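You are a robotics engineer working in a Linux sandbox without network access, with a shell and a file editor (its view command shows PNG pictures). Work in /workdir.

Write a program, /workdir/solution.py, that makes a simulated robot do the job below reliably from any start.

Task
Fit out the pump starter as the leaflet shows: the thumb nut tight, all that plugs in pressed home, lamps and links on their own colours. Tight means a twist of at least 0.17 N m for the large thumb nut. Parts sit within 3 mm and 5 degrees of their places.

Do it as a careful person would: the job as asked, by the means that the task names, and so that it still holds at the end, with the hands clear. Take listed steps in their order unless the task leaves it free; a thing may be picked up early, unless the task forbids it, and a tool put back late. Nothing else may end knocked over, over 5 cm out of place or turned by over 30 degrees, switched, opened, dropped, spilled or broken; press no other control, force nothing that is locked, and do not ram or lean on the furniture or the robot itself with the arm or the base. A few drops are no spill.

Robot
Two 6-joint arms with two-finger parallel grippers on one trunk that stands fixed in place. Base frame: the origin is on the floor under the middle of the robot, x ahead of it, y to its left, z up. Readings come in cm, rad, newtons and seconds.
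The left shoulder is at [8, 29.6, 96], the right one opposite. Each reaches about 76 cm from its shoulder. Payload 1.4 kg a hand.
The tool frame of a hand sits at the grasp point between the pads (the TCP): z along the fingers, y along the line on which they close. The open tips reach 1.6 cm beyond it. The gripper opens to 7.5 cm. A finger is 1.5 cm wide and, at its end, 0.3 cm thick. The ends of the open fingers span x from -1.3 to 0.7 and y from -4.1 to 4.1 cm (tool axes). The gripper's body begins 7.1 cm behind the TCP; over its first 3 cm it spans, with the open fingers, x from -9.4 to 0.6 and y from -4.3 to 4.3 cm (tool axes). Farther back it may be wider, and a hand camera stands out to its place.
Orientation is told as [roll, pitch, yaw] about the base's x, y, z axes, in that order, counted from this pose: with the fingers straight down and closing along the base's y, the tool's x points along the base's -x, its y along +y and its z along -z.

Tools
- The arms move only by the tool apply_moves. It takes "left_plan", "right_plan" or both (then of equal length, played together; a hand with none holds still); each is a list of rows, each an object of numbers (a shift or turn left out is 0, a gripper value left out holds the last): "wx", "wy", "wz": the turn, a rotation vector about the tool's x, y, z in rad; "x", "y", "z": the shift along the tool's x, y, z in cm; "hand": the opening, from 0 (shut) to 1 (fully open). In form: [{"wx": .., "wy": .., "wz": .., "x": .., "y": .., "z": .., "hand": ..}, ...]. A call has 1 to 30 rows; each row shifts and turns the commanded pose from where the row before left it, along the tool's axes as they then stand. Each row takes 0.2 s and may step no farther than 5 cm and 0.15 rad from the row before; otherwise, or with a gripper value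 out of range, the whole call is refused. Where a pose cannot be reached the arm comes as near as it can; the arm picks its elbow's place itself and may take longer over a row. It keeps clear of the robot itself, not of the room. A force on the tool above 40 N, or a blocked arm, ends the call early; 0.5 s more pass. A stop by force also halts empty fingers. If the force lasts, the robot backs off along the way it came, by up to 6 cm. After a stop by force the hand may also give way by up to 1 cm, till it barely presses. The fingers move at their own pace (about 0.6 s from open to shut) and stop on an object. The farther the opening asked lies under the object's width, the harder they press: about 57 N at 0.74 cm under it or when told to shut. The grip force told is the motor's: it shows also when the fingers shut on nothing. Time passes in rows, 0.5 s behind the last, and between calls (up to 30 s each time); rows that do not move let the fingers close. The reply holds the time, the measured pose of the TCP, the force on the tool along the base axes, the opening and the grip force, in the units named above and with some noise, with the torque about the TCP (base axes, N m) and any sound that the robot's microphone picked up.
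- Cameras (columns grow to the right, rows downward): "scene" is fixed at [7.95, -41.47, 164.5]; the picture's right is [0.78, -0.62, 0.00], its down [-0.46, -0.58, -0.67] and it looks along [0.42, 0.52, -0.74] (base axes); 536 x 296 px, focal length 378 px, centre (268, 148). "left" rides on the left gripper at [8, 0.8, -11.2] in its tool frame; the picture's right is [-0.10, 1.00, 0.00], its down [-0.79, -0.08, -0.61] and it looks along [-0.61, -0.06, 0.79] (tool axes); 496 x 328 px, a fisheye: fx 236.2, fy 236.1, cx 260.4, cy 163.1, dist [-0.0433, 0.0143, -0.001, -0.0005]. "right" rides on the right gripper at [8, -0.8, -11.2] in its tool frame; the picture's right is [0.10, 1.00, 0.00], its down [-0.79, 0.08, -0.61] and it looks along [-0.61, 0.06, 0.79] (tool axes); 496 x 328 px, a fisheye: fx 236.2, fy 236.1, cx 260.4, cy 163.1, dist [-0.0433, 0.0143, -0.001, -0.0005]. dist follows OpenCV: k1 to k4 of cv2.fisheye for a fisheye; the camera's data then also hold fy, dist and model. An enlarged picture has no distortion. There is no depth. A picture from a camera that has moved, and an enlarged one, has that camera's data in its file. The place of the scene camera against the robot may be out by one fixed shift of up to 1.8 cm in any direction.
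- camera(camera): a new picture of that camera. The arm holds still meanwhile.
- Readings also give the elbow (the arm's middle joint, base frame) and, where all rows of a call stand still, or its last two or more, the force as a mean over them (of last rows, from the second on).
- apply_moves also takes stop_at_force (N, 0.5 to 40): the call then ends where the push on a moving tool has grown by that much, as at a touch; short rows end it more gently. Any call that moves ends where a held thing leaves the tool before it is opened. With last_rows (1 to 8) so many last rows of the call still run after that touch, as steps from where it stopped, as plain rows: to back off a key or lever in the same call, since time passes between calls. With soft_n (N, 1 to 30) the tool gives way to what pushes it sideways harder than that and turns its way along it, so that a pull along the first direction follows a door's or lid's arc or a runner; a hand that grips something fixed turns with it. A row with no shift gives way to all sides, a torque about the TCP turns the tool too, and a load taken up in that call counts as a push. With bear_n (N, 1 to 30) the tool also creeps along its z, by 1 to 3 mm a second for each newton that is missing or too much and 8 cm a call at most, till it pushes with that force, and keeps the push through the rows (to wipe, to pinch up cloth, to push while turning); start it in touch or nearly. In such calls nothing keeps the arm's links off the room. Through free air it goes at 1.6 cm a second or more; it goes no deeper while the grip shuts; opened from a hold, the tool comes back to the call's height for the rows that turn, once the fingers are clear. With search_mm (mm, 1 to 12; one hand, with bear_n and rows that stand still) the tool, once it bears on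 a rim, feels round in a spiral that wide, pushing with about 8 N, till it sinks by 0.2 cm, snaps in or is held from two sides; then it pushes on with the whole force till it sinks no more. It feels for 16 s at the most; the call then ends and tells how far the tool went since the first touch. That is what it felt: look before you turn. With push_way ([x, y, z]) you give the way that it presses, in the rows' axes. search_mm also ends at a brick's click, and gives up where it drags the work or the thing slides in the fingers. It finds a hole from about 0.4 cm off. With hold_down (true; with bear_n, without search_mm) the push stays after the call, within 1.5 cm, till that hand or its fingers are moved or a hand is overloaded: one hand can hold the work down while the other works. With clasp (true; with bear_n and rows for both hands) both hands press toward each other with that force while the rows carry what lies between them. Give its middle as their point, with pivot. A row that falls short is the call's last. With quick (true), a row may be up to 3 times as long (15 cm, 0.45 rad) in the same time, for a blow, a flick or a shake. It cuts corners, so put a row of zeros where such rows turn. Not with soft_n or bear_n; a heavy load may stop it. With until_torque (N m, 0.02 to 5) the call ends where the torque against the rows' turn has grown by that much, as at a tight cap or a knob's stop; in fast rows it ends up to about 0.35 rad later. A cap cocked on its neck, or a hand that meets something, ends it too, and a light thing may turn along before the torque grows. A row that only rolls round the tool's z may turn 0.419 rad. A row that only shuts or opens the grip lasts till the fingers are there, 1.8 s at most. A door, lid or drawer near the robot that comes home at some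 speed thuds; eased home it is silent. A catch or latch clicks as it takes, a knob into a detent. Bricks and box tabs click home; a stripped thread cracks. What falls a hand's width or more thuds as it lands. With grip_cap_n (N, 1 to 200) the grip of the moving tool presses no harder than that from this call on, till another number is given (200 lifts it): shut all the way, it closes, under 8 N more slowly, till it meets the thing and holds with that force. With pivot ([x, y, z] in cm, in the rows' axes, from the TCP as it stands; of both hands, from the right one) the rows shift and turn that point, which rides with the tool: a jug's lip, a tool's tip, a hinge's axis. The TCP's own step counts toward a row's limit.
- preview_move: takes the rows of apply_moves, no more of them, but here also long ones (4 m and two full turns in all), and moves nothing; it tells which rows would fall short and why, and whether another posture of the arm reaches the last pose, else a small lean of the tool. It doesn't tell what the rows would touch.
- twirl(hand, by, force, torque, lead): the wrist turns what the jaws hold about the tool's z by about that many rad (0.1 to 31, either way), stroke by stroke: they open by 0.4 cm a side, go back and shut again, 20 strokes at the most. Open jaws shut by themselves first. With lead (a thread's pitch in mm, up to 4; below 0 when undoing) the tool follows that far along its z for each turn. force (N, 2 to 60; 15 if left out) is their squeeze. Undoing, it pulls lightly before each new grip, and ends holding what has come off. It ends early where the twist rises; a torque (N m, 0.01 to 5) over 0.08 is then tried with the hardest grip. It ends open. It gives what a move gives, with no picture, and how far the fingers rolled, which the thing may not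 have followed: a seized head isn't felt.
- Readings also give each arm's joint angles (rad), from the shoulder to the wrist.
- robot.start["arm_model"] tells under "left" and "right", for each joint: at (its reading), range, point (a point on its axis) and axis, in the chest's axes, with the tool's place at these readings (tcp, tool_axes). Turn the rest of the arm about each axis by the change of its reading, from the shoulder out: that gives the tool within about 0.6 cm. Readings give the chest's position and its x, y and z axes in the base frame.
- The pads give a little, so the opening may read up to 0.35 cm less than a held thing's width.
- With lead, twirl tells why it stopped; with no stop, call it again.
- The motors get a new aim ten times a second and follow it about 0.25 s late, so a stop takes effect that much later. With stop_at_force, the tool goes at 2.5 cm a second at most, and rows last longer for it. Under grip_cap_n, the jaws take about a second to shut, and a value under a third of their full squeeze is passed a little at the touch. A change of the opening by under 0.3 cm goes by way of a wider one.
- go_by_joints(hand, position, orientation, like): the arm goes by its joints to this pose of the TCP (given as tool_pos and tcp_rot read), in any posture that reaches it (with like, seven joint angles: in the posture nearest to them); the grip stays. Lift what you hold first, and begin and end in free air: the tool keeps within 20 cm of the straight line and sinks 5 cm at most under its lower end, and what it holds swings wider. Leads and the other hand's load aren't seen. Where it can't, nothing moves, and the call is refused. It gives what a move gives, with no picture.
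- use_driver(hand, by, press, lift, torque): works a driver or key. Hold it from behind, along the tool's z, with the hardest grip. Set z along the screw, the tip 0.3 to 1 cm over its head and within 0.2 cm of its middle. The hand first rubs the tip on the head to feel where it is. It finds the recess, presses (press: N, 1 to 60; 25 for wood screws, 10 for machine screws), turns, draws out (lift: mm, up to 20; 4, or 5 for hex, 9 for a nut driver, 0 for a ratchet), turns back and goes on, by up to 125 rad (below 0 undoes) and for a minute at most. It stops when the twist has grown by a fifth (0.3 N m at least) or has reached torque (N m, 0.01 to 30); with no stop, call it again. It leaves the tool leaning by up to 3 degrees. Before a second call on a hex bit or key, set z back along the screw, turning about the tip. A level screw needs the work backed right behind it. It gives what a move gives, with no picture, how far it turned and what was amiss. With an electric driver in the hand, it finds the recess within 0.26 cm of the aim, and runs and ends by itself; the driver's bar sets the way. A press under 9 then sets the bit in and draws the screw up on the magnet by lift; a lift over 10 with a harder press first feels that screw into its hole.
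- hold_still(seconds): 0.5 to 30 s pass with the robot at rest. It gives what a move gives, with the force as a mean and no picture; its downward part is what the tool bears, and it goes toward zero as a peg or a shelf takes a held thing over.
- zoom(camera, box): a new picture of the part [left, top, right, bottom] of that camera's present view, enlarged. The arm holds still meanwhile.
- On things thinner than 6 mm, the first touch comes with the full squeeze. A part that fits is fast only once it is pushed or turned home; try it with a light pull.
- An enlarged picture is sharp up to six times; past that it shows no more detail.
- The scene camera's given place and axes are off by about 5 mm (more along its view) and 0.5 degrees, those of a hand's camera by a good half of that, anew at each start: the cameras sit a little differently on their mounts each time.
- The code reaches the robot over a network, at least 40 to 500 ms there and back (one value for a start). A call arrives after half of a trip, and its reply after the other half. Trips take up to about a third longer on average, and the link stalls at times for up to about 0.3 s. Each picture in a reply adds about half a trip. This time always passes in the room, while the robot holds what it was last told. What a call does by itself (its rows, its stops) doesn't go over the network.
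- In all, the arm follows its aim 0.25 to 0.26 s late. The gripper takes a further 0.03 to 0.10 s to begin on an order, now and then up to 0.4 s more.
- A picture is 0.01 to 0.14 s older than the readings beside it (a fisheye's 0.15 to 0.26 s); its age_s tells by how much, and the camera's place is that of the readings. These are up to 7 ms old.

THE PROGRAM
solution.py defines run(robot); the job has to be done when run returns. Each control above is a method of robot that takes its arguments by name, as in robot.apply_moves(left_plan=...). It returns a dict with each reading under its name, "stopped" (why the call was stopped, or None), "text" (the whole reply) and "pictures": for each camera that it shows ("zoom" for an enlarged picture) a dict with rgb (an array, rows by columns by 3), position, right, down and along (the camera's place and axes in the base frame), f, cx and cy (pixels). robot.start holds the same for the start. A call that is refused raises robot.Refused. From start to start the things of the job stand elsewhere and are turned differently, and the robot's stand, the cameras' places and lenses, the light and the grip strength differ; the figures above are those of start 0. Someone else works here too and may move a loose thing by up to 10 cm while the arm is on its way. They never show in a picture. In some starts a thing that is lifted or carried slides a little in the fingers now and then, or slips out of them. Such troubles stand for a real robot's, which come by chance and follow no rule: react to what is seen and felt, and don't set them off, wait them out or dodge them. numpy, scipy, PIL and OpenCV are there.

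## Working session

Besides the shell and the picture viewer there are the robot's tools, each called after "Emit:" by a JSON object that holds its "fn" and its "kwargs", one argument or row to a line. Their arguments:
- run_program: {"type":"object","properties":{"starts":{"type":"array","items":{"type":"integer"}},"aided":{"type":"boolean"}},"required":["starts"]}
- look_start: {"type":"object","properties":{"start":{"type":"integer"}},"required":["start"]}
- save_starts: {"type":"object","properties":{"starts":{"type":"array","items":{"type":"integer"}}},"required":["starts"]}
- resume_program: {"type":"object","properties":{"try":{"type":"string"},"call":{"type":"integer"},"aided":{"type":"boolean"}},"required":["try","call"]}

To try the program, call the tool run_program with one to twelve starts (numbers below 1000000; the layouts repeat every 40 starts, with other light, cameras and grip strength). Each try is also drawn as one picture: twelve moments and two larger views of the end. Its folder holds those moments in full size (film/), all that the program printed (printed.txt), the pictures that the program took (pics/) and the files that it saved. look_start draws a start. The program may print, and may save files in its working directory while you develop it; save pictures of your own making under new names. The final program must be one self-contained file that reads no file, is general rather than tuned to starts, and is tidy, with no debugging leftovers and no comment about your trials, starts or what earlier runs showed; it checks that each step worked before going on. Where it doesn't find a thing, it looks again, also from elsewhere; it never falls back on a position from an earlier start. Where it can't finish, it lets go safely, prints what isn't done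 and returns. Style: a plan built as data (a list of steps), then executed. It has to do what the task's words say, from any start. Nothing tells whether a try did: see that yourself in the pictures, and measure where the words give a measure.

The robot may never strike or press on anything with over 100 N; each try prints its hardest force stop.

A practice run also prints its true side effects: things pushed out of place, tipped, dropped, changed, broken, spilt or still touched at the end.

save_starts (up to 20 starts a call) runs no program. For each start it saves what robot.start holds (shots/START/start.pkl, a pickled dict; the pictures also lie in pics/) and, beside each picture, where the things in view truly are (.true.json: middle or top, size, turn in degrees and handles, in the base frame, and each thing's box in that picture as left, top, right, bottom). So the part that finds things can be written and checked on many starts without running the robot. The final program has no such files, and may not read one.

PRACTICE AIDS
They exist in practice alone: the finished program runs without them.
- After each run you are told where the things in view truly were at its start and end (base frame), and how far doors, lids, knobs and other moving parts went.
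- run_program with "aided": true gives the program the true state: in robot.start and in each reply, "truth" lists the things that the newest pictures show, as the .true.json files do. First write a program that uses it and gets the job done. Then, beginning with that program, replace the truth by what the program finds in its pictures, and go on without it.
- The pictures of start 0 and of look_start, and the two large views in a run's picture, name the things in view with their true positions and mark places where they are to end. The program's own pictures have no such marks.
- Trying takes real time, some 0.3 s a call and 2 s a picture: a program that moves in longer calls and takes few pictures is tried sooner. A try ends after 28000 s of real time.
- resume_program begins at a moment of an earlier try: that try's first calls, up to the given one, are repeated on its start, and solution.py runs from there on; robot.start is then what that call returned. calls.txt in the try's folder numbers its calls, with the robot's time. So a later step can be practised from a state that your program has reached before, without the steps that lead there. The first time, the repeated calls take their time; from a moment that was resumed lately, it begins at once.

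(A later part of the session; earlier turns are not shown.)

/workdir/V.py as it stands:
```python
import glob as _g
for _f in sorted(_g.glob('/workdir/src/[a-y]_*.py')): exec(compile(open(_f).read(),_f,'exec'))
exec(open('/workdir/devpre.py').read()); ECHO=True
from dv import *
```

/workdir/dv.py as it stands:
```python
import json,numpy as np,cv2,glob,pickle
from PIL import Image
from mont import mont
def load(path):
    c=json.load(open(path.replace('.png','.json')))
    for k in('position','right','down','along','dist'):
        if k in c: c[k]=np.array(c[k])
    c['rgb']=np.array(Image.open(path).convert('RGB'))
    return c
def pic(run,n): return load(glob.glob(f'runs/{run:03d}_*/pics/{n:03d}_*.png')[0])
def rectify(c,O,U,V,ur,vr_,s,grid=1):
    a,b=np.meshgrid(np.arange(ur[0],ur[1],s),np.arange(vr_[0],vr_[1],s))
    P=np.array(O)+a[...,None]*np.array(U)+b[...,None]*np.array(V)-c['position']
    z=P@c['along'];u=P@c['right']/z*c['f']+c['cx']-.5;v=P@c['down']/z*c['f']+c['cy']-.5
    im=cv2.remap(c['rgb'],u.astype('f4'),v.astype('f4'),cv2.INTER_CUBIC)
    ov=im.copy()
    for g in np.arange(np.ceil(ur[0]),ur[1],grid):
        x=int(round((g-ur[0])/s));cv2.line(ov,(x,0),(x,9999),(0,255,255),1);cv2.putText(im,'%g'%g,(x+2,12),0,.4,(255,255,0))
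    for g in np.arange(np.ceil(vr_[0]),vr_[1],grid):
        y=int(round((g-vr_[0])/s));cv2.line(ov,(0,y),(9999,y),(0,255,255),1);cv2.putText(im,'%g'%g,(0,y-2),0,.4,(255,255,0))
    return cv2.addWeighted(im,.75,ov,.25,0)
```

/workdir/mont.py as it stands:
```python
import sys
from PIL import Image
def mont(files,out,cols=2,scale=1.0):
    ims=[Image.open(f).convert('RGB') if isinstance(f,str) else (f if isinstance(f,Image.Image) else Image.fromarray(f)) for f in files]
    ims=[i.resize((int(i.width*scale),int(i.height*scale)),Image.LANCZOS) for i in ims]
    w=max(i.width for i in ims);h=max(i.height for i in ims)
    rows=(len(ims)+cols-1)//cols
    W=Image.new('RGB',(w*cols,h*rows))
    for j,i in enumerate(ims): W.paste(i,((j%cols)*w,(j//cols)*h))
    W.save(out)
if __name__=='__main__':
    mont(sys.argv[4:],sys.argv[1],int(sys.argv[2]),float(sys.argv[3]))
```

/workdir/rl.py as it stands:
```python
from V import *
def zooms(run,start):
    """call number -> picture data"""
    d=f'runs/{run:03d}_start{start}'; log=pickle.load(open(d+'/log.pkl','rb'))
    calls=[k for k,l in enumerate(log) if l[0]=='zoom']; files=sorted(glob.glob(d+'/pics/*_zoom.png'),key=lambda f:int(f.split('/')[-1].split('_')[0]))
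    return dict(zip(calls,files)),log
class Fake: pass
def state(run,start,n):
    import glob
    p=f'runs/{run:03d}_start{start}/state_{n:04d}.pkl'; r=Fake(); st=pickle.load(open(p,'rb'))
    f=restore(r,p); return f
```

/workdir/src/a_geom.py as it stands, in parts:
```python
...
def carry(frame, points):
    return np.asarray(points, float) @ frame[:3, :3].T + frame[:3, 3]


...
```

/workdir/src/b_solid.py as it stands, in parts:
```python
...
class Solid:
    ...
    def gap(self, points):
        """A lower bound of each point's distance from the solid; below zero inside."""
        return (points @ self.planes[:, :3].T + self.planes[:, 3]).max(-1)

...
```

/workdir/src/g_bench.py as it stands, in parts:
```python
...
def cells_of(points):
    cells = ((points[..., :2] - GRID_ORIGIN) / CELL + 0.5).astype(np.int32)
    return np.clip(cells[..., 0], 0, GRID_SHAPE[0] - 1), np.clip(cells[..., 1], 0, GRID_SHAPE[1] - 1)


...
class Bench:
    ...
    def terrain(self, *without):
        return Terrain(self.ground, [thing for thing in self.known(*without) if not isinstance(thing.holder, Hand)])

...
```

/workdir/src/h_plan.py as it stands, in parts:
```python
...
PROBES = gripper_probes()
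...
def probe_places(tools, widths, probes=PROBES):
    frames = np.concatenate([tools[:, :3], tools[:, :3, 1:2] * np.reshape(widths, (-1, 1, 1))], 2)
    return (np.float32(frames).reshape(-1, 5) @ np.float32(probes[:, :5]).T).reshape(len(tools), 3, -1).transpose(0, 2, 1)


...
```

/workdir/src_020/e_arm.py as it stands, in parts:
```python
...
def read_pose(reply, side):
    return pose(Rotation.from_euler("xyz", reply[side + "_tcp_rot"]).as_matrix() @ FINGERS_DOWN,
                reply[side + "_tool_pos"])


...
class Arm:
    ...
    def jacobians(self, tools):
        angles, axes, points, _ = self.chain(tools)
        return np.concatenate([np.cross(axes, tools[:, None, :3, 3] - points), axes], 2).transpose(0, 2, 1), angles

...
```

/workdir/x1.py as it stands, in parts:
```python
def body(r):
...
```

Emit:
{"fn": "run_program", "kwargs": {
  "starts": [60,61,62,63]
}}

```text
start 60: the program ran to its end; ended at 623 s after 499 calls; force stops 0; side effects: none; picture: runs/021_start60/film.png
truly, at the start (base frame, cm): start capacitor middle [63.1, 36.0, 77.6], turned -100.0 degrees; run capacitor middle [69.8, 21.1, 77.6], turned -92.0 degrees; capacitor strap middle [70.9, -15.0, 76.0], turned -65.0 degrees; fuse carrier middle [50.4, 28.7, 76.5], turned -53.0 degrees; plug-in relay middle [44.2, 24.0, 76.7], turned -53.0 degrees; fuse carrier middle [53.8, 24.2, 76.5], turned -53.0 degrees; plug-in relay middle [47.5, 19.5, 76.7], turned -53.0 degrees; red pilot lamp middle [46.6, -5.4, 76.3], turned -73.0 degrees; red link plug middle [42.2, -11.6, 76.2], turned -73.0 degrees; yellow pilot lamp middle [47.9, -9.6, 76.3], turned -73.0 degrees; yellow link plug middle [39.5, -2.8, 76.2], turned -73.0 degrees; green pilot lamp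 middle [45.2, -1.2, 76.3], turned -73.0 degrees; blue link plug middle [40.8, -7.2, 76.2], turned -73.0 degrees; large thumb nut middle [57.9, -14.5, 74.7], turned -64.0 degrees; brown mailer left front ear middle [41.8, -39.5, 74.1], turned to -0.0 degrees (shut 90.0, open 0.0); fuse block middle [49.2, 24.3, 74.7], turned -53.0 degrees
truly, at the end (base frame, cm): start capacitor middle [63.1, 36.0, 77.6], turned -100.0 degrees; run capacitor middle [62.9, 9.8, 79.0], turned -95.0 degrees; capacitor strap middle [70.9, -15.0, 76.0], turned -65.0 degrees; fuse carrier middle [50.4, 28.7, 76.5], turned -53.0 degrees; plug-in relay middle [58.9, 16.4, 77.7], turned 90.0 degrees; fuse carrier middle [57.5, 0.7, 77.0], turned 68.0 degrees; plug-in relay middle [47.5, 19.5, 76.7], turned -53.0 degrees; red pilot lamp middle [46.7, -5.5, 76.3], turned -73.0 degrees; red link plug middle [42.3, -11.6, 76.2], turned -73.0 degrees; yellow pilot lamp middle [48.0, -9.7, 76.3], turned -73.0 degrees; yellow link plug middle [39.7, -2.8, 76.2], turned -73.0 degrees; green pilot lamp middle [58.3, -1.4, 77.3], turned -132.0 degrees; blue link plug middle [41.0, -7.2, 76.2], turned -73.0 degrees; large thumb nut middle [57.9, -14.5, 74.7], turned -64.0 degrees; brown mailer left front ear middle [41.8, -39.5, 74.1], turned to -0.0 degrees (shut 90.0, open 0.0); brown mailer left inner wall middle [50.5, -31.6, 74.1], turned to 0.0 degrees (shut 90.0, open 0.0)
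truly, parts that move: brown mailer left front ear turns from 90 (shut) to 0 (open) degrees: -0 at the start, -0 to -0 on the way, -0 at the end; brown mailer left inner wall turns from 90 (shut) to 0 (open) degrees: 0 at the start, 0 to 0 on the way, 0 at the end
green lamp: the hand was stopped on its way
green lamp ok
second relay: the hand was stopped on its way
second relay ok
run capacitor: the hand was stopped on its way
run capacitor: no grasp leads to its place
run capacitor: no grasp leads to its place
run capacitor: no grasp leads to its place
run capacitor: no grasp leads to its place
run capacitor: no grasp leads to its place
run capacitor FAILED
first fuse carrier: the hand was stopped on its way
first fuse carrier: it is not where it was
first fuse carrier: it is not where it was
first fuse carrier: it is not where it was
first fuse carrier: the fingers did not close on it
first fuse carrier: the fingers did not close on it
first fuse carrier FAILED

start 61: the program ran to its end; ended at 980 s after 608 calls; force stops 0; side effects: none; picture: runs/021_start61/film.png
truly, at the start (base frame, cm): start capacitor middle [65.8, 32.8, 77.6], turned -107.0 degrees; run capacitor middle [66.4, 23.7, 77.6], turned -87.0 degrees; capacitor strap middle [65.8, -15.1, 76.0], turned -77.0 degrees; fuse carrier middle [55.7, 34.5, 76.5], turned -109.0 degrees; plug-in relay middle [48.3, 37.0, 76.7], turned -109.0 degrees; fuse carrier middle [53.9, 29.2, 76.5], turned -109.0 degrees; plug-in relay middle [46.5, 31.7, 76.7], turned -109.0 degrees; red pilot lamp middle [47.0, -7.7, 76.3], turned -99.0 degrees; red link plug middle [40.3, -11.3, 76.2], turned -99.0 degrees; yellow pilot lamp middle [46.3, -12.1, 76.3], turned -99.0 degrees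; yellow link plug middle [41.8, -2.2, 76.2], turned -99.0 degrees; green pilot lamp middle [47.7, -3.4, 76.3], turned -99.0 degrees; blue link plug middle [41.0, -6.8, 76.2], turned -99.0 degrees; large thumb nut middle [69.9, -4.9, 74.7], turned -61.0 degrees; brown mailer left front ear middle [41.8, -39.5, 74.1], turned to -0.0 degrees (shut 90.0, open 0.0); brown mailer front wall middle [41.7, -51.0, 74.1], turned to 0.0 degrees (shut 90.0, open 0.0)
truly, at the end (base frame, cm): start capacitor middle [65.8, 32.8, 77.6], turned -107.0 degrees; run capacitor middle [66.4, 23.7, 77.6], turned -87.0 degrees; capacitor strap middle [65.8, -15.1, 76.0], turned -77.0 degrees; fuse carrier middle [64.2, -0.5, 77.7], turned -90.0 degrees; plug-in relay middle [58.9, 16.4, 77.7], turned 90.0 degrees; fuse carrier middle [53.9, 29.3, 76.5], turned -109.0 degrees; plug-in relay middle [46.5, 31.7, 76.7], turned -109.0 degrees; red pilot lamp middle [46.9, -7.6, 76.3], turned -98.0 degrees; red link plug middle [40.3, -11.3, 76.2], turned -98.0 degrees; yellow pilot lamp middle [58.2, 2.6, 77.3], turned 7.0 degrees; yellow link plug middle [54.6, 9.0, 77.2], turned -90.0 degrees; green pilot lamp middle [47.6, -3.3, 76.3], turned -98.0 degrees; blue link plug middle [41.0, -6.8, 76.2], turned -98.0 degrees; large thumb nut middle [69.9, -4.9, 74.7], turned -61.0 degrees; brown mailer left front ear middle [41.8, -39.5, 74.1], turned to -0.0 degrees (shut 90.0, open 0.0); brown mailer left inner wall middle [50.5, -31.6, 74.1], turned to 0.0 degrees (shut 90.0, open 0.0)
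truly, parts that move: brown mailer left front ear turns from 90 (shut) to 0 (open) degrees: -0 at the start, -0 to -0 on the way, -0 at the end; brown mailer front wall turns from 90 (shut) to 0 (open) degrees: 0 at the start, 0 to 0 on the way, 0 at the end; brown mailer left inner wall turns from 90 (shut) to 0 (open) degrees: 0 at the start, 0 to 0 on the way, 0 at the end
second fuse carrier: the hand was stopped on its way
second fuse carrier ok
yellow lamp: the hand was stopped on its way
yellow lamp ok
second relay: the hand was stopped on its way
second relay ok
yellow link: the hand was stopped on its way
yellow link ok

start 62: the program ran to its end; ended at 723 s after 576 calls; force stops 0; side effects: none; picture: runs/021_start62/film.png
truly, at the start (base frame, cm): start capacitor middle [67.0, 37.6, 77.6], turned -76.0 degrees; run capacitor middle [56.7, 22.9, 77.6], turned -84.0 degrees; capacitor strap middle [67.9, -17.1, 76.0], turned -94.0 degrees; fuse carrier middle [53.2, 35.6, 76.5], turned -94.0 degrees; plug-in relay middle [45.4, 36.2, 76.7], turned -94.0 degrees; fuse carrier middle [52.7, 30.0, 76.5], turned -94.0 degrees; plug-in relay middle [45.0, 30.6, 76.7], turned -94.0 degrees; red pilot lamp middle [46.2, -3.6, 76.3], turned -83.0 degrees; red link plug middle [40.7, -8.9, 76.2], turned -83.0 degrees; yellow pilot lamp middle [46.7, -8.0, 76.3], turned -83.0 degrees; yellow link plug middle [39.7, 0.3, 76.2], turned -83.0 degrees; green pilot lamp middle [45.7, 0.7, 76.3], turned -83.0 degrees; blue link plug middle [40.2, -4.3, 76.2], turned -83.0 degrees; large thumb nut middle [56.4, -5.6, 74.7], turned -93.0 degrees; brown mailer left front ear middle [41.8, -39.5, 74.1], turned to -0.0 degrees (shut 90.0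, open 0.0); brown mailer front wall middle [41.7, -51.0, 74.1], turned to 0.0 degrees (shut 90.0, open 0.0)
truly, at the end (base frame, cm): start capacitor middle [67.0, 37.6, 77.6], turned -76.0 degrees; run capacitor middle [65.1, 9.4, 78.8], turned -166.0 degrees; capacitor strap middle [67.9, -17.1, 76.0], turned -94.0 degrees; fuse carrier middle [60.2, 2.0, 77.4], turned 109.0 degrees; plug-in relay middle [45.4, 36.2, 76.7], turned -94.0 degrees; fuse carrier middle [52.7, 30.0, 76.5], turned -94.0 degrees; plug-in relay middle [45.0, 30.6, 76.7], turned -94.0 degrees; red pilot lamp middle [58.3, 6.4, 77.3], turned -150.0 degrees; red link plug middle [40.7, -8.9, 76.2], turned -83.0 degrees; yellow pilot lamp middle [46.7, -8.1, 76.3], turned -83.0 degrees; yellow link plug middle [39.7, 0.2, 76.2], turned -83.0 degrees; green pilot lamp middle [45.7, 0.7, 76.3], turned -83.0 degrees; blue link plug middle [54.6, 3.8, 77.2], turned -90.0 degrees; large thumb nut middle [56.4, -5.6, 74.7], turned -93.0 degrees; lamp block middle [43.2, -4.0, 74.7], turned -83.0 degrees; strap rest middle [67.9, -17.1, 74.8], turned -94.0 degrees
truly, parts that move: brown mailer left front ear turns from 90 (shut) to 0 (open) degrees: -0 at the start, -0 to -0 on the way, -0 at the end; brown mailer front wall turns from 90 (shut) to 0 (open) degrees: 0 at the start, 0 to 0 on the way, 0 at the end; brown mailer left inner wall turns from 90 (shut) to 0 (open) degrees: 0 at the start, 0 to 0 on the way, 0 at the end
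blue link: the hand was stopped on its way
blue link ok
red lamp: the hand was stopped on its way
red lamp: the fingers do not get round it
red lamp: the fingers do not get round it
red lamp ok
run capacitor: the hand was stopped on its way
run capacitor ok
second fuse carrier: the hand was stopped on its way
second fuse carrier: it is not where it was
second fuse carrier: it is not where it was
second fuse carrier: no grasp leads to its place
second fuse carrier: no grasp leads to its place
second fuse carrier: no grasp leads to its place
second fuse carrier FAILED

start 63: the program ran to its end; ended at 952 s after 784 calls; force stops 4, the hardest at 46 N; side effects: none; picture: runs/021_start63/film.png
truly, at the start (base frame, cm): start capacitor middle [71.6, 24.6, 77.6], turned -100.0 degrees; run capacitor middle [62.8, 28.9, 77.6], turned -105.0 degrees; fuse carrier middle [54.2, 32.9, 76.5], turned -119.0 degrees; plug-in relay middle [47.4, 36.7, 76.7], turned -119.0 degrees; fuse carrier middle [51.4, 28.0, 76.5], turned -119.0 degrees; plug-in relay middle [44.6, 31.8, 76.7], turned -119.0 degrees; red pilot lamp middle [46.9, -13.4, 76.3], turned -111.0 degrees; red link plug middle [39.6, -15.6, 76.2], turned -111.0 degrees; yellow pilot lamp middle [45.3, -17.5, 76.3], turned -111.0 degrees; yellow link plug middle [42.9, -7.0, 76.2], turned -111.0 degrees; green pilot lamp middle [48.4, -9.3, 76.3], turned -111.0 degrees; blue link plug middle [41.2, -11.3, 76.2], turned -111.0 degrees; large thumb nut middle [63.3, -16.6, 74.7], turned -53.0 degrees; brown mailer left front ear middle [41.8, -39.5, 74.1], turned to -0.0 degrees (shut 90.0, open 0.0); brown mailer front wall middle [41.7, -51.0, 74.1], turned to 0.0 degrees (shut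 90.0, open 0.0); fuse block middle [49.7, 32.2, 74.7], turned -119.0 degrees
truly, at the end (base frame, cm): start capacitor middle [59.4, 23.8, 76.0], turned -147.0 degrees; run capacitor middle [62.8, 30.5, 77.6], turned -107.0 degrees; capacitor strap middle [69.9, -15.2, 76.0], turned -83.0 degrees; fuse carrier middle [44.0, 20.0, 75.1], turned 50.0 degrees; plug-in relay middle [47.4, 36.7, 76.7], turned -120.0 degrees; fuse carrier middle [51.4, 28.0, 76.5], turned -120.0 degrees; plug-in relay middle [44.6, 31.8, 76.7], turned -120.0 degrees; red pilot lamp middle [46.9, -13.9, 76.3], turned -114.0 degrees; red link plug middle [39.7, -15.9, 76.2], turned -112.0 degrees; yellow pilot lamp middle [58.3, 2.5, 77.3], turned 160.0 degrees; yellow link plug middle [54.6, 9.0, 77.2], turned -90.0 degrees; green pilot lamp middle [48.6, -9.9, 76.3], turned -113.0 degrees; blue link plug middle [41.3, -11.7, 76.2], turned -112.0 degrees; large thumb nut middle [63.3, -16.6, 74.7], turned -53.0 degrees; brown mailer left front ear middle [41.8, -39.5, 74.1], turned to -0.0 degrees (shut 90.0, open 0.0); fuse block middle [49.7, 32.2, 74.7], turned -120.0 degrees
truly, parts that move: brown mailer left front ear turns from 90 (shut) to 0 (open) degrees: -0 at the start, -0 to -0 on the way, -0 at the end; brown mailer front wall turns from 90 (shut) to 0 (open) degrees: 0 at the start, 0 to 0 on the way, 0 at the end; brown mailer left inner wall turns from 90 (shut) to 0 (open) degrees: 0 at the start, 0 to 0 on the way, 0 at the end; brown mailer left wall top turns from 90 (shut) to 0 (open) degrees: 0 at the start, 0 to 0 on the way, 0 at the end
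yellow link: the hand was stopped on its way
yellow link ok
start capacitor: the hand was stopped on its way
start capacitor: the fingers do not get round it
start capacitor: the fingers do not get round it
start capacitor: the fingers do not get round it
start capacitor: the fingers do not get round it
start capacitor: the fingers do not get round it
start capacitor FAILED
second fuse carrier: the hand was stopped on its way
second fuse carrier: the fingers do not get round it
second fuse carrier: the fingers do not get round it
second fuse carrier: the fingers do not get round it
second fuse carrier: the fingers do not get round it
second fuse carrier: the fingers do not get round it
second fuse carrier FAILED
yellow lamp: the hand was stopped on its way
yellow lamp: the fingers do not get round it
yellow lamp: the fingers do not get round it
yellow lamp: the fingers do not get round it
yellow lamp ok
```

```bash
cd /workdir; W=170 ./L 21 61 '.' | grep -v "path\|track left board\|track right board" | awk '/DROP second fuse/,/CHECK done/' | head -70
```

```text
[56] DROP second fuse carrier [58.7 15.1 81.9]
[59] TROUBLE second fuse carrier the hand was stopped on its way
[59] CHECK trouble 59
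[65] track left run capacitor .96 50 [-.005 .074 .013 .005 -.015 .002]
[66] astray second fuse carrier [.79] .55 11 [80.7 -41.1 75.1] [.4 .9 -.2] [.314 .288 -.257 -.029 .044 -.078]
[66] astray second fuse carrier [.78] .67 12 [81.4 -40.5 75.4] [-. 1. -.2] [.39 .425 -.427 .009 -.098 -.076]
[66] astray second fuse carrier [.76] .4 6 [81.8 -41. 75.1] [-.6 .8 -.2] [.059 .091 -.208 -.038 -.028 -.006]
[67] astray second fuse carrier [.75] .46 28 [79. 15.3 75.4] [-.7 .7 -.2] [.058 .149 -.507 .112 .212 .004]
[68] astray second fuse carrier [.75] .45 9 [80.5 -41. 75.1] [.5 .8 -.2] [.368 .386 -.36 -.02 .058 .021]
[68] astray second fuse carrier [.75] .62 10 [81.6 -40.5 75.4] [-.2 1. -.2] [. .158 -.537 -.042 -.134 -.037]
[69] astray second fuse carrier [] .0 0 [64.2 -1.1 75.9] [. . 1.] [.02 -.004 .053 .004 -.021 -.009]
[72] track left fuse block .64 72 [.041 .08 .054 -.006 .005 .002]
[72] track left strap rest .86 54 [-.029 .129 -.016 -.002 -.001 -.005]
[72] track left run capacitor .91 30 [-.036 -.021 -.029 -. -.006 .]
[72] track left start capacitor .91 29 [-.06 .047 -.064 .002 -.004 -.001]
[73] astray second fuse carrier [.83] .83 29 [54.9 26.3 75.4] [-.3 -.8 .6] [-.223 .064 .043 -.046 .034 -.055]
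[73] astray second fuse carrier [.82] .78 29 [55. 26.2 75.4] [-.4 -.7 .6] [-.309 .129 .005 -.048 .033 .085]
[73] astray second fuse carrier [.68] .45 24 [55.5 24.3 76.1] [-.8 .6 -.3] [-.039 .145 .007 -.072 .019 -.123]
[74] astray second fuse carrier [.68] .44 14 [78.9 -6.7 74.7] [-1. .1 -.2] [-.128 .255 -.317 -.071 -.032 .043]
[75] astray second fuse carrier [.67] .71 25 [55.8 25.9 75.4] [-.7 -.5 .6] [-.237 .055 -.095 -.177 -.108 .253]
[76] astray second fuse carrier [.66] .25 5 [81.2 -34.4 75.4] [-.7 .5 .6] [-.245 -.369 .139 .048 -.024 -.014]
[77] astray second fuse carrier [] .08 3 [56.6 34.1 74.8] [. . 1.] [-.169 .054 -.141 -.011 -.027 .001]
[78] astray second fuse carrier [] .68 13 [64.2 -1.1 75.9] [. . 1.] [-.803 .583 -.697 -.041 -.126 .067]
[78] taking second fuse carrier 3.192 left 1 1.0 [53.829 24.607 77.761 -2.604 -1.655 -.13]
[82] track left fuse block .82 146 [-.18 .101 .082 -.012 .009 .007]
[82] track left second fuse carrier .89 34 [.131 .048 .13 -.005 .006 -.006]
[82] taking second fuse carrier 3.255 left 1 1.0 [53.946 24.658 77.761 -2.609 -1.647 -.13]
[87] track left second fuse carrier 1.0 85 [-.065 -.077 .173 -.04 .03 .003]
[90] track left second fuse carrier .94 80 [.034 -.075 .105 -.041 .025 -.]
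[92] settled [-.073 -.018 -.083 .006 .009 -.006]
[93] closed 1.51 1.61 51.0 [.061 .039 -.018 -.001 -.004 .002]
[98] lifted [-.226 -.008 2.752 -. .006 -.001]
[100] grip second fuse carrier .76 132 [.113 -.021 -.015 -.013 .066 .004]
[100] CHECK held 100
[100] placing 0 1.638 1
[104] grip second fuse carrier .75 48 [-.004 -. -. -. -. .]
[108] grip second fuse carrier .69 122 [.005 -.003 . . .002 -.]
[111] lined up [.055 -.002 1.06 -. .002 -.004]
[113] lowered [.199 -.039 .775 .002 -.005 .004]
[114] press 2 [.237 -.017 .749 -.003 -.016 .009] [2.91 -1.93 2.97] [.02, .1, -.04]
[115] press 4 [.148 -.008 .664 -.003 -.012 .007] [2.62 -1.47 4.78] [.02, .15, -.02]
[116] press 8 [.088 .067 .496 .001 -.007 .01] [-2.44 1.91 7.97] [-.04, -.02, -.03]
[117] STOPPED stopped in row 7 (left hand): the arm was blocked; the commanded pose is now the measured one
[117] SAID ['stopped in row 7 (left hand): the arm was blocked; the commanded pose is now the measured one']
[117] press 12 [.419 .097 .812 -.002 -.019 .016] [-2.16 1.58 12.55] [-.03, -.23, .01]
[120] grip second fuse carrier .86 49 [-.003 -. -.001 . -. .]
[120] at [.385 .024 .845 .001 -.024 .022]
[131] grip second fuse carrier .75 131 [-.191 -.016 .09 .002 -.057 -.001]
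[143] lined up [-.125 .028 .875 .004 .012 -.005]
[144] lowered [-.132 .086 .695 .002 .012 -.005]
[145] press 2 [-.229 .043 .601 -.003 .007 -.] [-2.54 1.29 .13] [-.08, -.05, .04]
[146] press 4 [-.318 .003 .507 -.004 .011 -.] [-2.58 1.68 2.55] [-.05, -.09, .09]
[147] press 8 [-.402 .046 .143 -.003 .012 .004] [1.75 -1.2 6.2] [-.08, -.05, .13]
[148] STOPPED stopped in row 7 (left hand): the arm was blocked; the commanded pose is now the measured one
[148] SAID ['stopped in row 7 (left hand): the arm was blocked; the commanded pose is now the measured one']
[148] press 12 [-.183 .078 .19 -.004 -.001 .014] [-.08 -.51 10.64] [-.05, -.09, .03]
[149] STOPPED stopped in row 16 (left hand): the arm was blocked; the commanded pose is now the measured one
[149] SAID ['stopped in row 16 (left hand): the arm was blocked; the commanded pose is now the measured one']
[149] press 16 [-.212 .086 -.07 -.011 -.001 .015] [-1.66 .84 13.21] [.05, .16, .01]
[150] STOPPED stopped in row 19 (left hand): the arm was blocked; the commanded pose is now the measured one
[150] SAID ['stopped in row 19 (left hand): the arm was blocked; the commanded pose is now the measured one']
[150] press 20 [-.247 -.024 -.082 -.019 .004 .009] [-.98 .34 18.04] [.07, -.04, .07]
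[151] STOPPED stopped in row 22 (left hand): the arm was blocked; the commanded pose is now the measured one
[151] SAID ['stopped in row 22 (left hand): the arm was blocked; the commanded pose is now the measured one']
[151] press 25 [-.32 -.009 -.128 -.023 .002 .008] [.28 -.4 21.95] [-.02, -.32, .0]
[152] STOPPED stopped in row 23 (left hand): the arm was blocked; the commanded pose is now the measured one
[152] SAID ['stopped in row 23 (left hand): the arm was blocked; the commanded pose is now the measured one']
[152] press 30 [-.335 .042 -.261 -.045 -.003 .01] [-8.9 4.5 5.8] [-.09, -.11, .0]
[156] grip second fuse carrier .69 67 [-.016 -. -.005 . -.004 -.]
[156] at [-.043 .052 .042 -.044 -.008 .01]
```

```bash
cd /workdir && W=170 ./L 21 61 '^\[1(5[6-9]|6[0-5])\]'; ls runs/021_start61/fit_015* runs/021_start61/fit_016[0-5]*; python mont.py v/a.png 4 0.5 runs/021_start61/fit_0100_grip.jpg runs/021_start61/fit_0131_grip.jpg runs/021_start61/fit_015[3-9]*.jpg runs/021_start61/fit_016[0-4]*.jpg; for s in 41 43 46 48; do ./L 20 $s 'SAID.*snap' | wc -l; done; ./L 20 46 'SAID.*snap' | head -2
```

```text
runs/021_start61/fit_0155_board.jpg
runs/021_start61/fit_0156_grip.jpg
runs/021_start61/fit_0162_board.jpg
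runs/021_start61/fit_0162_second_fuse_carrier.jpg
10
10
10
10
[650] SAID ['heard: snap', 'stopped in row 19 (left hand): the arm was blocked; the commanded pose is now the measured one']
[701] SAID ['heard: snap', 'stopped in row 17 (left hand): the arm was blocked; the commanded pose is now the measured one']
```

View /workdir/v/a.png

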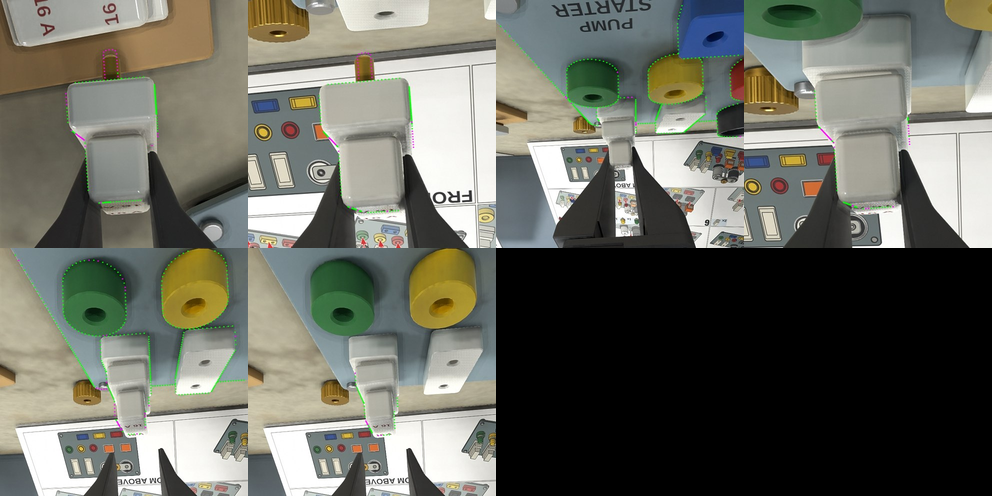

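```bash
cd /workdir && W=150 ./L 21 63 'DROP|astray.* \.[6-9][0-9]? [0-9]{2}|taking|settled|STOPPED|track.*(start cap|second fuse|yellow lamp)|measure (start|second|yellow lamp)' | awk '/DROP start/,0' | cut -c1-135 | awk 'NR<=26 || /DROP second/,/taking xxx/' | head -56
```

```text
[298] DROP start capacitor [65.3 21.4 76.9]
[315] taking start capacitor 2.73 left 1 1.0 [61.268 16.944 79.789 -1.453 1.486 -.073]
[319] measure start capacitor .38 13 False [.028 -.119 -.01 .001 -.001 .021]
[322] taking start capacitor 5.679 left 14 1.0 [60.972 22.9 76.352 1.344 2.44 .153]
[326] track left start capacitor .85 33 [.061 -.014 -.066 .001 .001 -.025]
[330] track left start capacitor .85 71 [-.024 -.035 -.067 -.008 -.004 .006]
[334] track left start capacitor .78 62 [-.023 . -.128 -.007 -.006 .002]
[337] settled [-.01 -.028 .841 -. -.005 -.]
[340] taking start capacitor 5.656 left 14 1.0 [60.916 22.814 76.352 1.365 2.428 .149]
[344] track left start capacitor .82 33 [.062 -.071 -.026 . -. -.011]
[344] taking start capacitor 5.86 left 14 1.0 [60.952 22.684 76.36 1.398 2.491 .21]
[349] track left start capacitor .87 73 [-.057 -.051 -.058 -.006 -.001 .004]
[357] track left start capacitor .76 63 [.003 .124 -.165 -.003 -.002 .006]
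[360] settled [.029 -.072 .846 .001 .003 -.002]
[363] taking start capacitor 5.649 left 14 1.0 [60.915 22.81 76.352 1.366 2.427 .148]
[367] track left start capacitor .86 36 [.04 .031 -.032 -.001 -.001 -.007]
[367] taking start capacitor 5.648 left 14 1.0 [60.926 22.823 76.352 1.374 2.422 .147]
[371] track left start capacitor .83 70 [-.024 -.064 -.028 -.011 -.006 .006]
[375] track left start capacitor .74 58 [-.025 -.042 -.125 -.006 -.006 -.001]
[378] settled [-.096 -.029 .798 .002 .011 .]
[381] taking start capacitor 5.648 left 14 1.0 [60.909 22.74 76.352 1.368 2.426 .148]
[385] track left start capacitor .84 32 [.06 .016 -.046 .001 . -.009]
[385] taking start capacitor 5.645 left 14 1.0 [60.93 22.732 76.352 1.379 2.419 .146]
[389] track left start capacitor .88 73 [-.059 -.012 -.08 -.008 -.004 .01]
[393] track left start capacitor .78 60 [-.012 -.11 -.111 -.006 -.005 -.004]
[396] settled [-.093 -.045 .793 .001 .005 .]
[399] taking start capacitor 5.86 left 14 1.0 [60.881 22.628 76.352 1.372 2.423 .147]
[403] track left start capacitor .88 36 [.093 .106 -.054 . . -.006]
[403] taking start capacitor 5.843 left 14 1.0 [60.965 22.682 76.36 1.401 2.489 .21]
[408] track left start capacitor .87 73 [-.077 -.076 -.05 -.005 -.005 .008]
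[415] track left start capacitor .8 66 [-.041 .051 -.164 -.005 -.003 .002]
[418] settled [.08 -.037 .874 .002 . -.003]
[421] taking second fuse carrier 3.13 left 1 1.0 [53.575 33.766 78.124 .524 2.131 -.273]
[425] measure second fuse carrier .96 23 False [-.02 -.033 .019 .001 -. .004]
[425] taking second fuse carrier 3.127 left 1 1.0 [53.561 33.798 78.124 .526 2.131 -.274]
[440] settled [-.048 -.054 -.081 -.001 .002 -.002]
[448] DROP second fuse carrier [57.9 16. 81.7]
[468] taking second fuse carrier 8.315 left 47 1.0 [43.273 18.791 75.674 -2.375 -1.138 -.981]
[472] track left second fuse carrier 1.0 41 [-.08 .053 -.022 .003 -.002 .002]
[472] taking second fuse carrier 8.315 left 47 1.0 [43.201 18.839 75.674 -2.374 -1.139 -.98]
[476] track left second fuse carrier .85 77 [-.002 -.065 .007 -.001 .005 -.003]
[482] track left second fuse carrier .81 78 [.015 .21 -.172 -.004 .005 .006]
[484] STOPPED stopped in row 2 (left hand): the force on the tool passed its limit at 40 N (the readings are from after the stop); the 
[484] settled [-.246 .063 1.92 .062 .001 -.013]
[488] taking second fuse carrier 8.315 left 47 1.0 [43.215 18.975 75.674 -2.372 -1.142 -.979]
[492] track left second fuse carrier 1.0 41 [.03 -.016 -.032 .006 -.004 .001]
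[492] taking second fuse carrier 8.314 left 47 1.0 [43.247 18.957 75.674 -2.371 -1.144 -.979]
[496] track left second fuse carrier .85 78 [-.045 -.092 .049 -.003 .006 -.005]
[502] track left second fuse carrier .83 81 [.009 .078 -.111 -.007 .01 .002]
[504] settled [.177 -.165 1.26 .022 -.015 -.004]
[507] taking second fuse carrier 8.315 left 47 1.0 [43.206 18.951 75.674 -2.373 -1.141 -.98]
[511] track left second fuse carrier 1.0 40 [.037 -.048 .003 .005 -.001 .001]
[511] taking second fuse carrier 8.315 left 47 1.0 [43.243 18.903 75.674 -2.372 -1.142 -.979]
[515] track left second fuse carrier .88 82 [-.034 -.138 .036 -.002 .004 -.006]
[521] track left second fuse carrier .81 77 [.013 .211 -.134 -.004 .008 .007]
[523] settled [.179 -.239 1.193 .016 -.007 -.008]
```

```bash
cd /workdir && ls runs/021_start63/film | head -14 | tr '\n' ' '; cat > t7.py <<'E'
from rl import *
import V,sys; V.ECHO=False
log=pickle.load(open('runs/021_start63/log.pkl','rb'))
for n,name in ((337,'start capacitor'),(504,'second fuse carrier')):
    f=state(21,63,n); h=f.hands['left']; p=f.things[name]; T=h.pose
    print('tool',T[:3,3].round(2),'z',T[:3,2].round(2),'y',T[:3,1].round(2),'x',T[:3,0].round(2),'w',h.width,'joints',log[n][2]['left_joint angles'],'elbow',log[n][2]['left_elbow'],'F',log[n][2]['left_force'],log[n][2]['left_torque'])
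    ter=f.terrain(p); pts=probe_places(T[None],h.width)[0]; above=pts[:,2]-ter.layers[cells_of(pts)][:,0]
    for k in np.argsort(above)[:3]: print('   ',PROBES[k,:3].round(1),pts[k].round(1),above[k].round(2))
    bulk=PROBES[:,4]==0; k=np.flatnonzero(bulk)[np.argmin(above[bulk])]; print('  bulk',PROBES[k,:3].round(1),pts[k].round(1),above[k].round(2))
    g=np.min([s.gap(carry(inv(p.pose),pts)) for s in p.body.solids],0); print('  part gap',g.min().round(2),PROBES[g.argmin(),:3].round(1))
E
OMP_NUM_THREADS=1 python t7.py; python mont.py v/a.png 4 0.5 runs/021_start63/fit_0326_start_cap*.jpg runs/021_start63/fit_0334_start*.jpg runs/021_start63/fit_0492_second*.jpg runs/021_start63/fit_0502_second*.jpg
```

```text
00_0s.png 01_58s.png 02_83s.png 03_125s.png 04_173s.png 05_244s.png 06_306s.png 07_424s.png 08_584s.png 09_759s.png 10_843s.png 11_952s.png tool [60.91 22.79 77.19] z [ 0.36 -0.08 -0.93] y [0.81 0.53 0.26] x [-0.47  0.84 -0.25] w 5.42 joints [0.188, 1.063, 0.0, 1.075, 0.621, 1.527, -0.826] elbow [30.78, 25.5, 108.94] F [-4.6, 0.9, 9.8] [-0.19, 0.25, -0.13]
    [ 0.5 -0.2  1.5] [58.8 21.5 74.9] 0.92
    [ 0.5 -0.   1.5] [59.  21.6 74.9] 0.97
    [-0.6 -0.2  1.5] [59.3 20.6 75.1] 1.18
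  bulk [  7.1  -2.1 -10.4] [52.2 28.5 84.5] 6.15
  part gap 0.58 [-0.6 -0.   1.5]
tool [43.38 18.79 76.93] z [ 0.45  0.56 -0.69] y [ 0.78 -0.63 -0.  ] x [0.43 0.54 0.72] w 5.15 joints [0.693, 0.836, 0.0, 1.972, 0.323, 2.353, -1.552] elbow [22.4, 16.11, 114.0] F [-13.1, 4.6, 31.1] [-2.92, 1.76, -1.01]
    [-0.6  0.2  1.5] [46.  17.6 75.5] 1.51
    [-0.6  0.2  1.5] [46.  17.6 75.5] 1.51
    [-0.6  0.   1.5] [45.9 17.7 75.5] 1.52
  bulk [-9.4  4.8 -8.5] [39.2  6.  76. ] 1.99
  part gap 0.17 [ 0.5 -0.   1.5]
```

View /workdir/v/a.png

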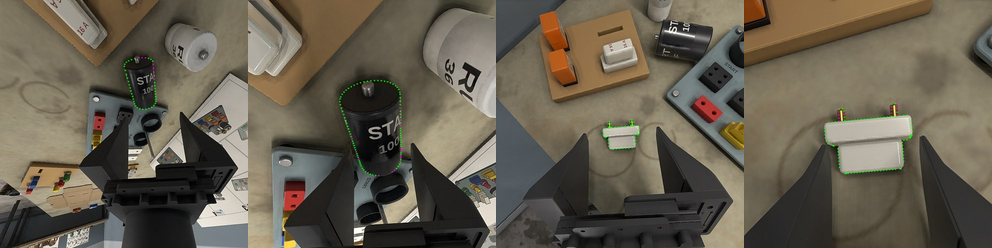

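View /workdir/runs/021_start63/film.png

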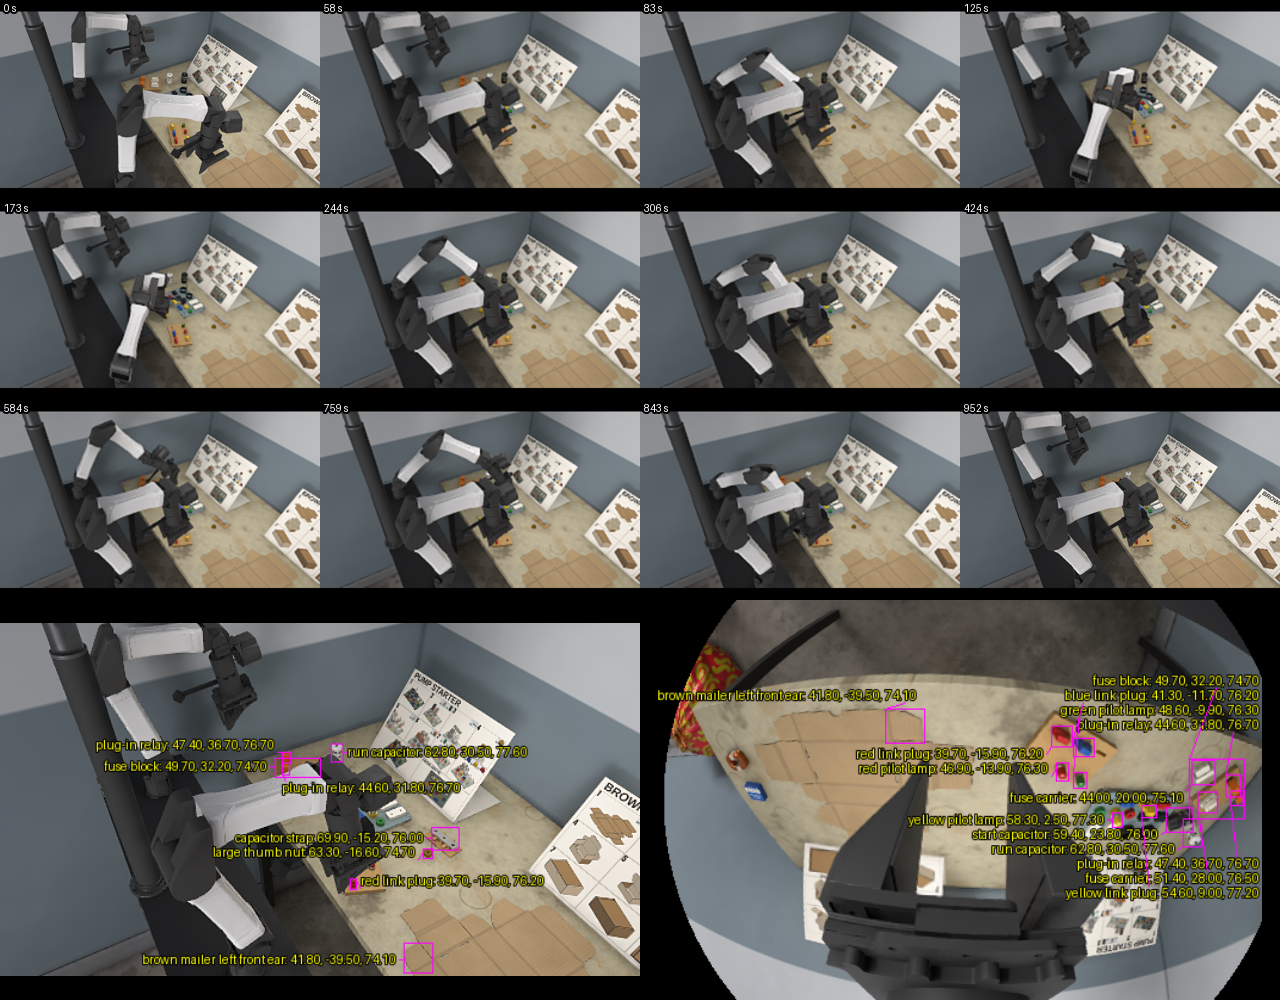

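```bash
cd /workdir && sed -n 1,75p src/e_arm.py | grep -v '^$' | head -70; cat > t7.py <<'E'
from rl import *
import V,sys; V.ECHO=False
log=pickle.load(open('runs/021_start63/log.pkl','rb'))
f=state(21,63,337); h=f.hands['left']
print([ (j['range']) for j in log[0][2]['arm_model']['left']['joints']] if 'joints' in log[0][2]['arm_model']['left'] else log[0][2]['arm_model']['left'].keys())
for n in (331,332,333,334,335,336,337,497,498,499,500,501,502,503,504):
    r=log[n][2]
    if 'left_force' not in r: continue
    T=read_pose(r,'left'); J=h.arm.jacobians(T[None])[0][0]; w=np.r_[np.array(r['left_force'])/100,r['left_torque']]
    print(n,log[n][0][:5],round(r['clock']),T[:3,3].round(2),np.array(r['left_force']),np.array(r['left_torque']),'tau',(J.T@w).round(2))
E
OMP_NUM_THREADS=1 python t7.py
```

```text
# ---------------------------------------------------------------- the arms
def read_pose(reply, side):
    return pose(Rotation.from_euler("xyz", reply[side + "_tcp_rot"]).as_matrix() @ FINGERS_DOWN,
                reply[side + "_tool_pos"])
def camera_pose(data):
    return pose(square_axes([data["right"], data["down"], data["along"]]), data["position"])
class Arm:
    """The joints of one arm in closed form: a swivel, three parallel hinges, a wrist hinge and a roll."""
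    STIFFNESS = np.array([8000, 8000, 8000, 1000, 1000, 1000])
    def __init__(self, start, side):
        model = start["arm_model"][side]
        chest = pose(square_axes(start["chest axes"]), start["chest position"])
        joints = [k for k, (low, high) in enumerate(model["range"]) if high > low]
        self.ranges = np.array(model["range"])[joints]
        points = carry(chest, model["point"])[joints]
        axes = unit(np.array(model["axis"])[joints] @ chest[:3, :3].T)
        tool = chest @ pose(square_axes(model["tool_axes"]), model["tcp"])
        wrist = points[5] + axes[5] * ((points[4] - points[5]) @ axes[5])
        self.wrist = carry(inv(tool), wrist)
        self.base = np.r_[points[0, :2], points[1, 2]]
        self.lengths = norm(np.diff([self.base, *points[1:4], wrist], axis=0), axis=1)
        angles, own_axes = self.chain(tool[None])[:2]
        self.reference, self.signs = angles[0], np.sign(dot(own_axes[0], axes))
        self.readings = np.array(model["at"])[joints]
    def chain(self, tools):
        """For a stack of tool poses: the joints' angles, axes and points, and the reach left over."""
        offset, upper, lower, link = self.lengths
        across, along = tools[:, :3, 0], tools[:, :3, 2]
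        wrist = tools[:, :3, :3] @ self.wrist + tools[:, :3, 3]
        out = unit((wrist - self.base) * [1, 1, 0])
        normal = np.cross(UP, out)
        last = unit(along - dot(along, normal)[:, None] * normal)
        shoulder, hinge, hinge_axis = self.base + offset * out, wrist - link * last, np.cross(normal, last)
        span = norm(hinge - shoulder, axis=1)
        rise = np.arctan2((hinge - shoulder)[:, 2], dot(hinge - shoulder, out))
        bends = [np.arccos(np.clip((a * a + span ** 2 - b * b) / (2 * a * span), -1, 1))
                 for a, b in ((upper, lower), (lower, upper))]
        elbow = shoulder + upper * (np.cos(rise + bends[0])[:, None] * out + np.sin(rise + bends[0])[:, None] * UP)
        angles = [np.arctan2(out[:, 1], out[:, 0]), -rise - bends[0], bends[0] + bends[1],
                  rise - bends[1] - np.arctan2(last[:, 2], dot(last, out)),
                  np.arctan2(-dot(along, normal), dot(along, last)),
                  np.arctan2(dot(np.cross(hinge_axis, across), along), dot(hinge_axis, across))]
        axes = [UP + 0 * out, normal, normal, normal, hinge_axis, along]
        points = [self.base + 0 * out, shoulder, elbow, hinge, wrist, wrist]
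        return np.stack(angles, 1), np.stack(axes, 1), np.stack(points, 1), upper + lower - span
    def slack(self, tools):
        """How much reach (cm) and how much turn of the most strained joint (rad) each pose leaves."""
        angles, _, _, reach = self.chain(tools)
        readings = self.readings + self.signs * wrap(angles - self.reference)
        return reach, np.minimum(readings - self.ranges[:, 0], self.ranges[:, 1] - readings).min(1)
    def jacobians(self, tools):
        angles, axes, points, _ = self.chain(tools)
        return np.concatenate([np.cross(axes, tools[:, None, :3, 3] - points), axes], 2).transpose(0, 2, 1), angles
    def bent(self, tool, changes):
        """The tool's pose once each joint has turned on by so much."""
        _, axes, points, _ = self.chain(tool[None])
        for rotation, point in zip(turn(axes[0] * changes[:, None])[::-1], points[0, ::-1]):
            tool = pose(rotation, point - rotation @ point) @ tool
        return tool
    def give(self, tool, point, force, torque=(0, 0, 0)):
        """How far each soft joint must be aimed ahead to push with a force (N) at a point, and a torque (N cm)."""
        wrench = np.r_[force, np.cross(point - tool[:3, 3], force) + torque]
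        return self.jacobians(tool[None])[0][0].T @ wrench / self.STIFFNESS
dict_keys(['at', 'range', 'point', 'axis', 'slides', 'tcp', 'tool_axes'])
331 apply 427 [60.72 21.96 77.67] [-0.1 -0.5  1.3] [0.04 0.06 0.04] tau [-0.24 -0.62 -0.32 -0.01  0.01 -0.03]
332 apply 428 [60.64 21.97 77.32] [-0.4 -0.1  7.3] [-0.09  0.09 -0.08] tau [-0.17 -3.74 -2.01 -0.3  -0.01  0.09]
333 hold_ 429 [60.65 22.02 77.33] [ 1.2 -0.6  4.8] [-0.03  0.09 -0.05] tau [-0.28 -2.71 -1.77 -0.52  0.03  0.11]
335 apply 430 [60.66 22.08 77.26] [-2.2  0.1  8.1] [-0.11  0.11 -0.12] tau [-0.24 -3.81 -1.66  0.09  0.01  0.07]
336 apply 431 [60.67 22.09 77.19] [-1.8 -0.2  9.1] [-0.12  0.27 -0.08] tau [-0.33 -4.27 -1.95  0.08  0.05  0.03]
337 apply 432 [60.67 22.13 77.17] [-4.6  0.9  9.8] [-0.19  0.25 -0.13] tau [ 0.   -4.12 -1.25  0.71 -0.01 -0.01]
497 apply 646 [42.64 18.75 76.36] [-1.9  1.4  5. ] [-0.42  0.2  -0.12] tau [ 0.18 -1.32  0.07  0.27 -0.27 -0.09]
498 apply 646 [42.69 18.73 76.53] [-2.5  1.1  7.7] [-0.52  0.59 -0.02] tau [ 0.1  -1.94  0.03  0.53 -0.3  -0.02]
499 apply 647 [42.72 18.8  76.5 ] [-5.5  1.7 12.4] [-0.99  0.79 -0.19] tau [-0.18 -3.13  0.23  0.81 -0.38 -0.12]
500 apply 648 [42.73 18.8  76.48] [-5.6  3.5 15.1] [-1.36  0.82 -0.49] tau [ 0.17 -4.    0.1   0.81 -0.59 -0.1 ]
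501 hold_ 649 [42.73 18.8  76.49] [-6.5  4.1 15.5] [-1.42  0.79 -0.55] tau [ 0.23 -3.99  0.39  0.92 -0.61 -0.15]
503 apply 650 [42.72 18.78 76.53] [-8.3  3.3 23.6] [-1.96  1.52 -0.34] tau [-0.06 -6.31 -0.19  1.24 -0.8  -0.19]
504 apply 651 [42.7  18.77 76.41] [-13.1   4.6  31.1] [-2.92  1.76 -1.01] tau [-0.79 -8.34  0.05  1.55 -0.84 -0.22]
```

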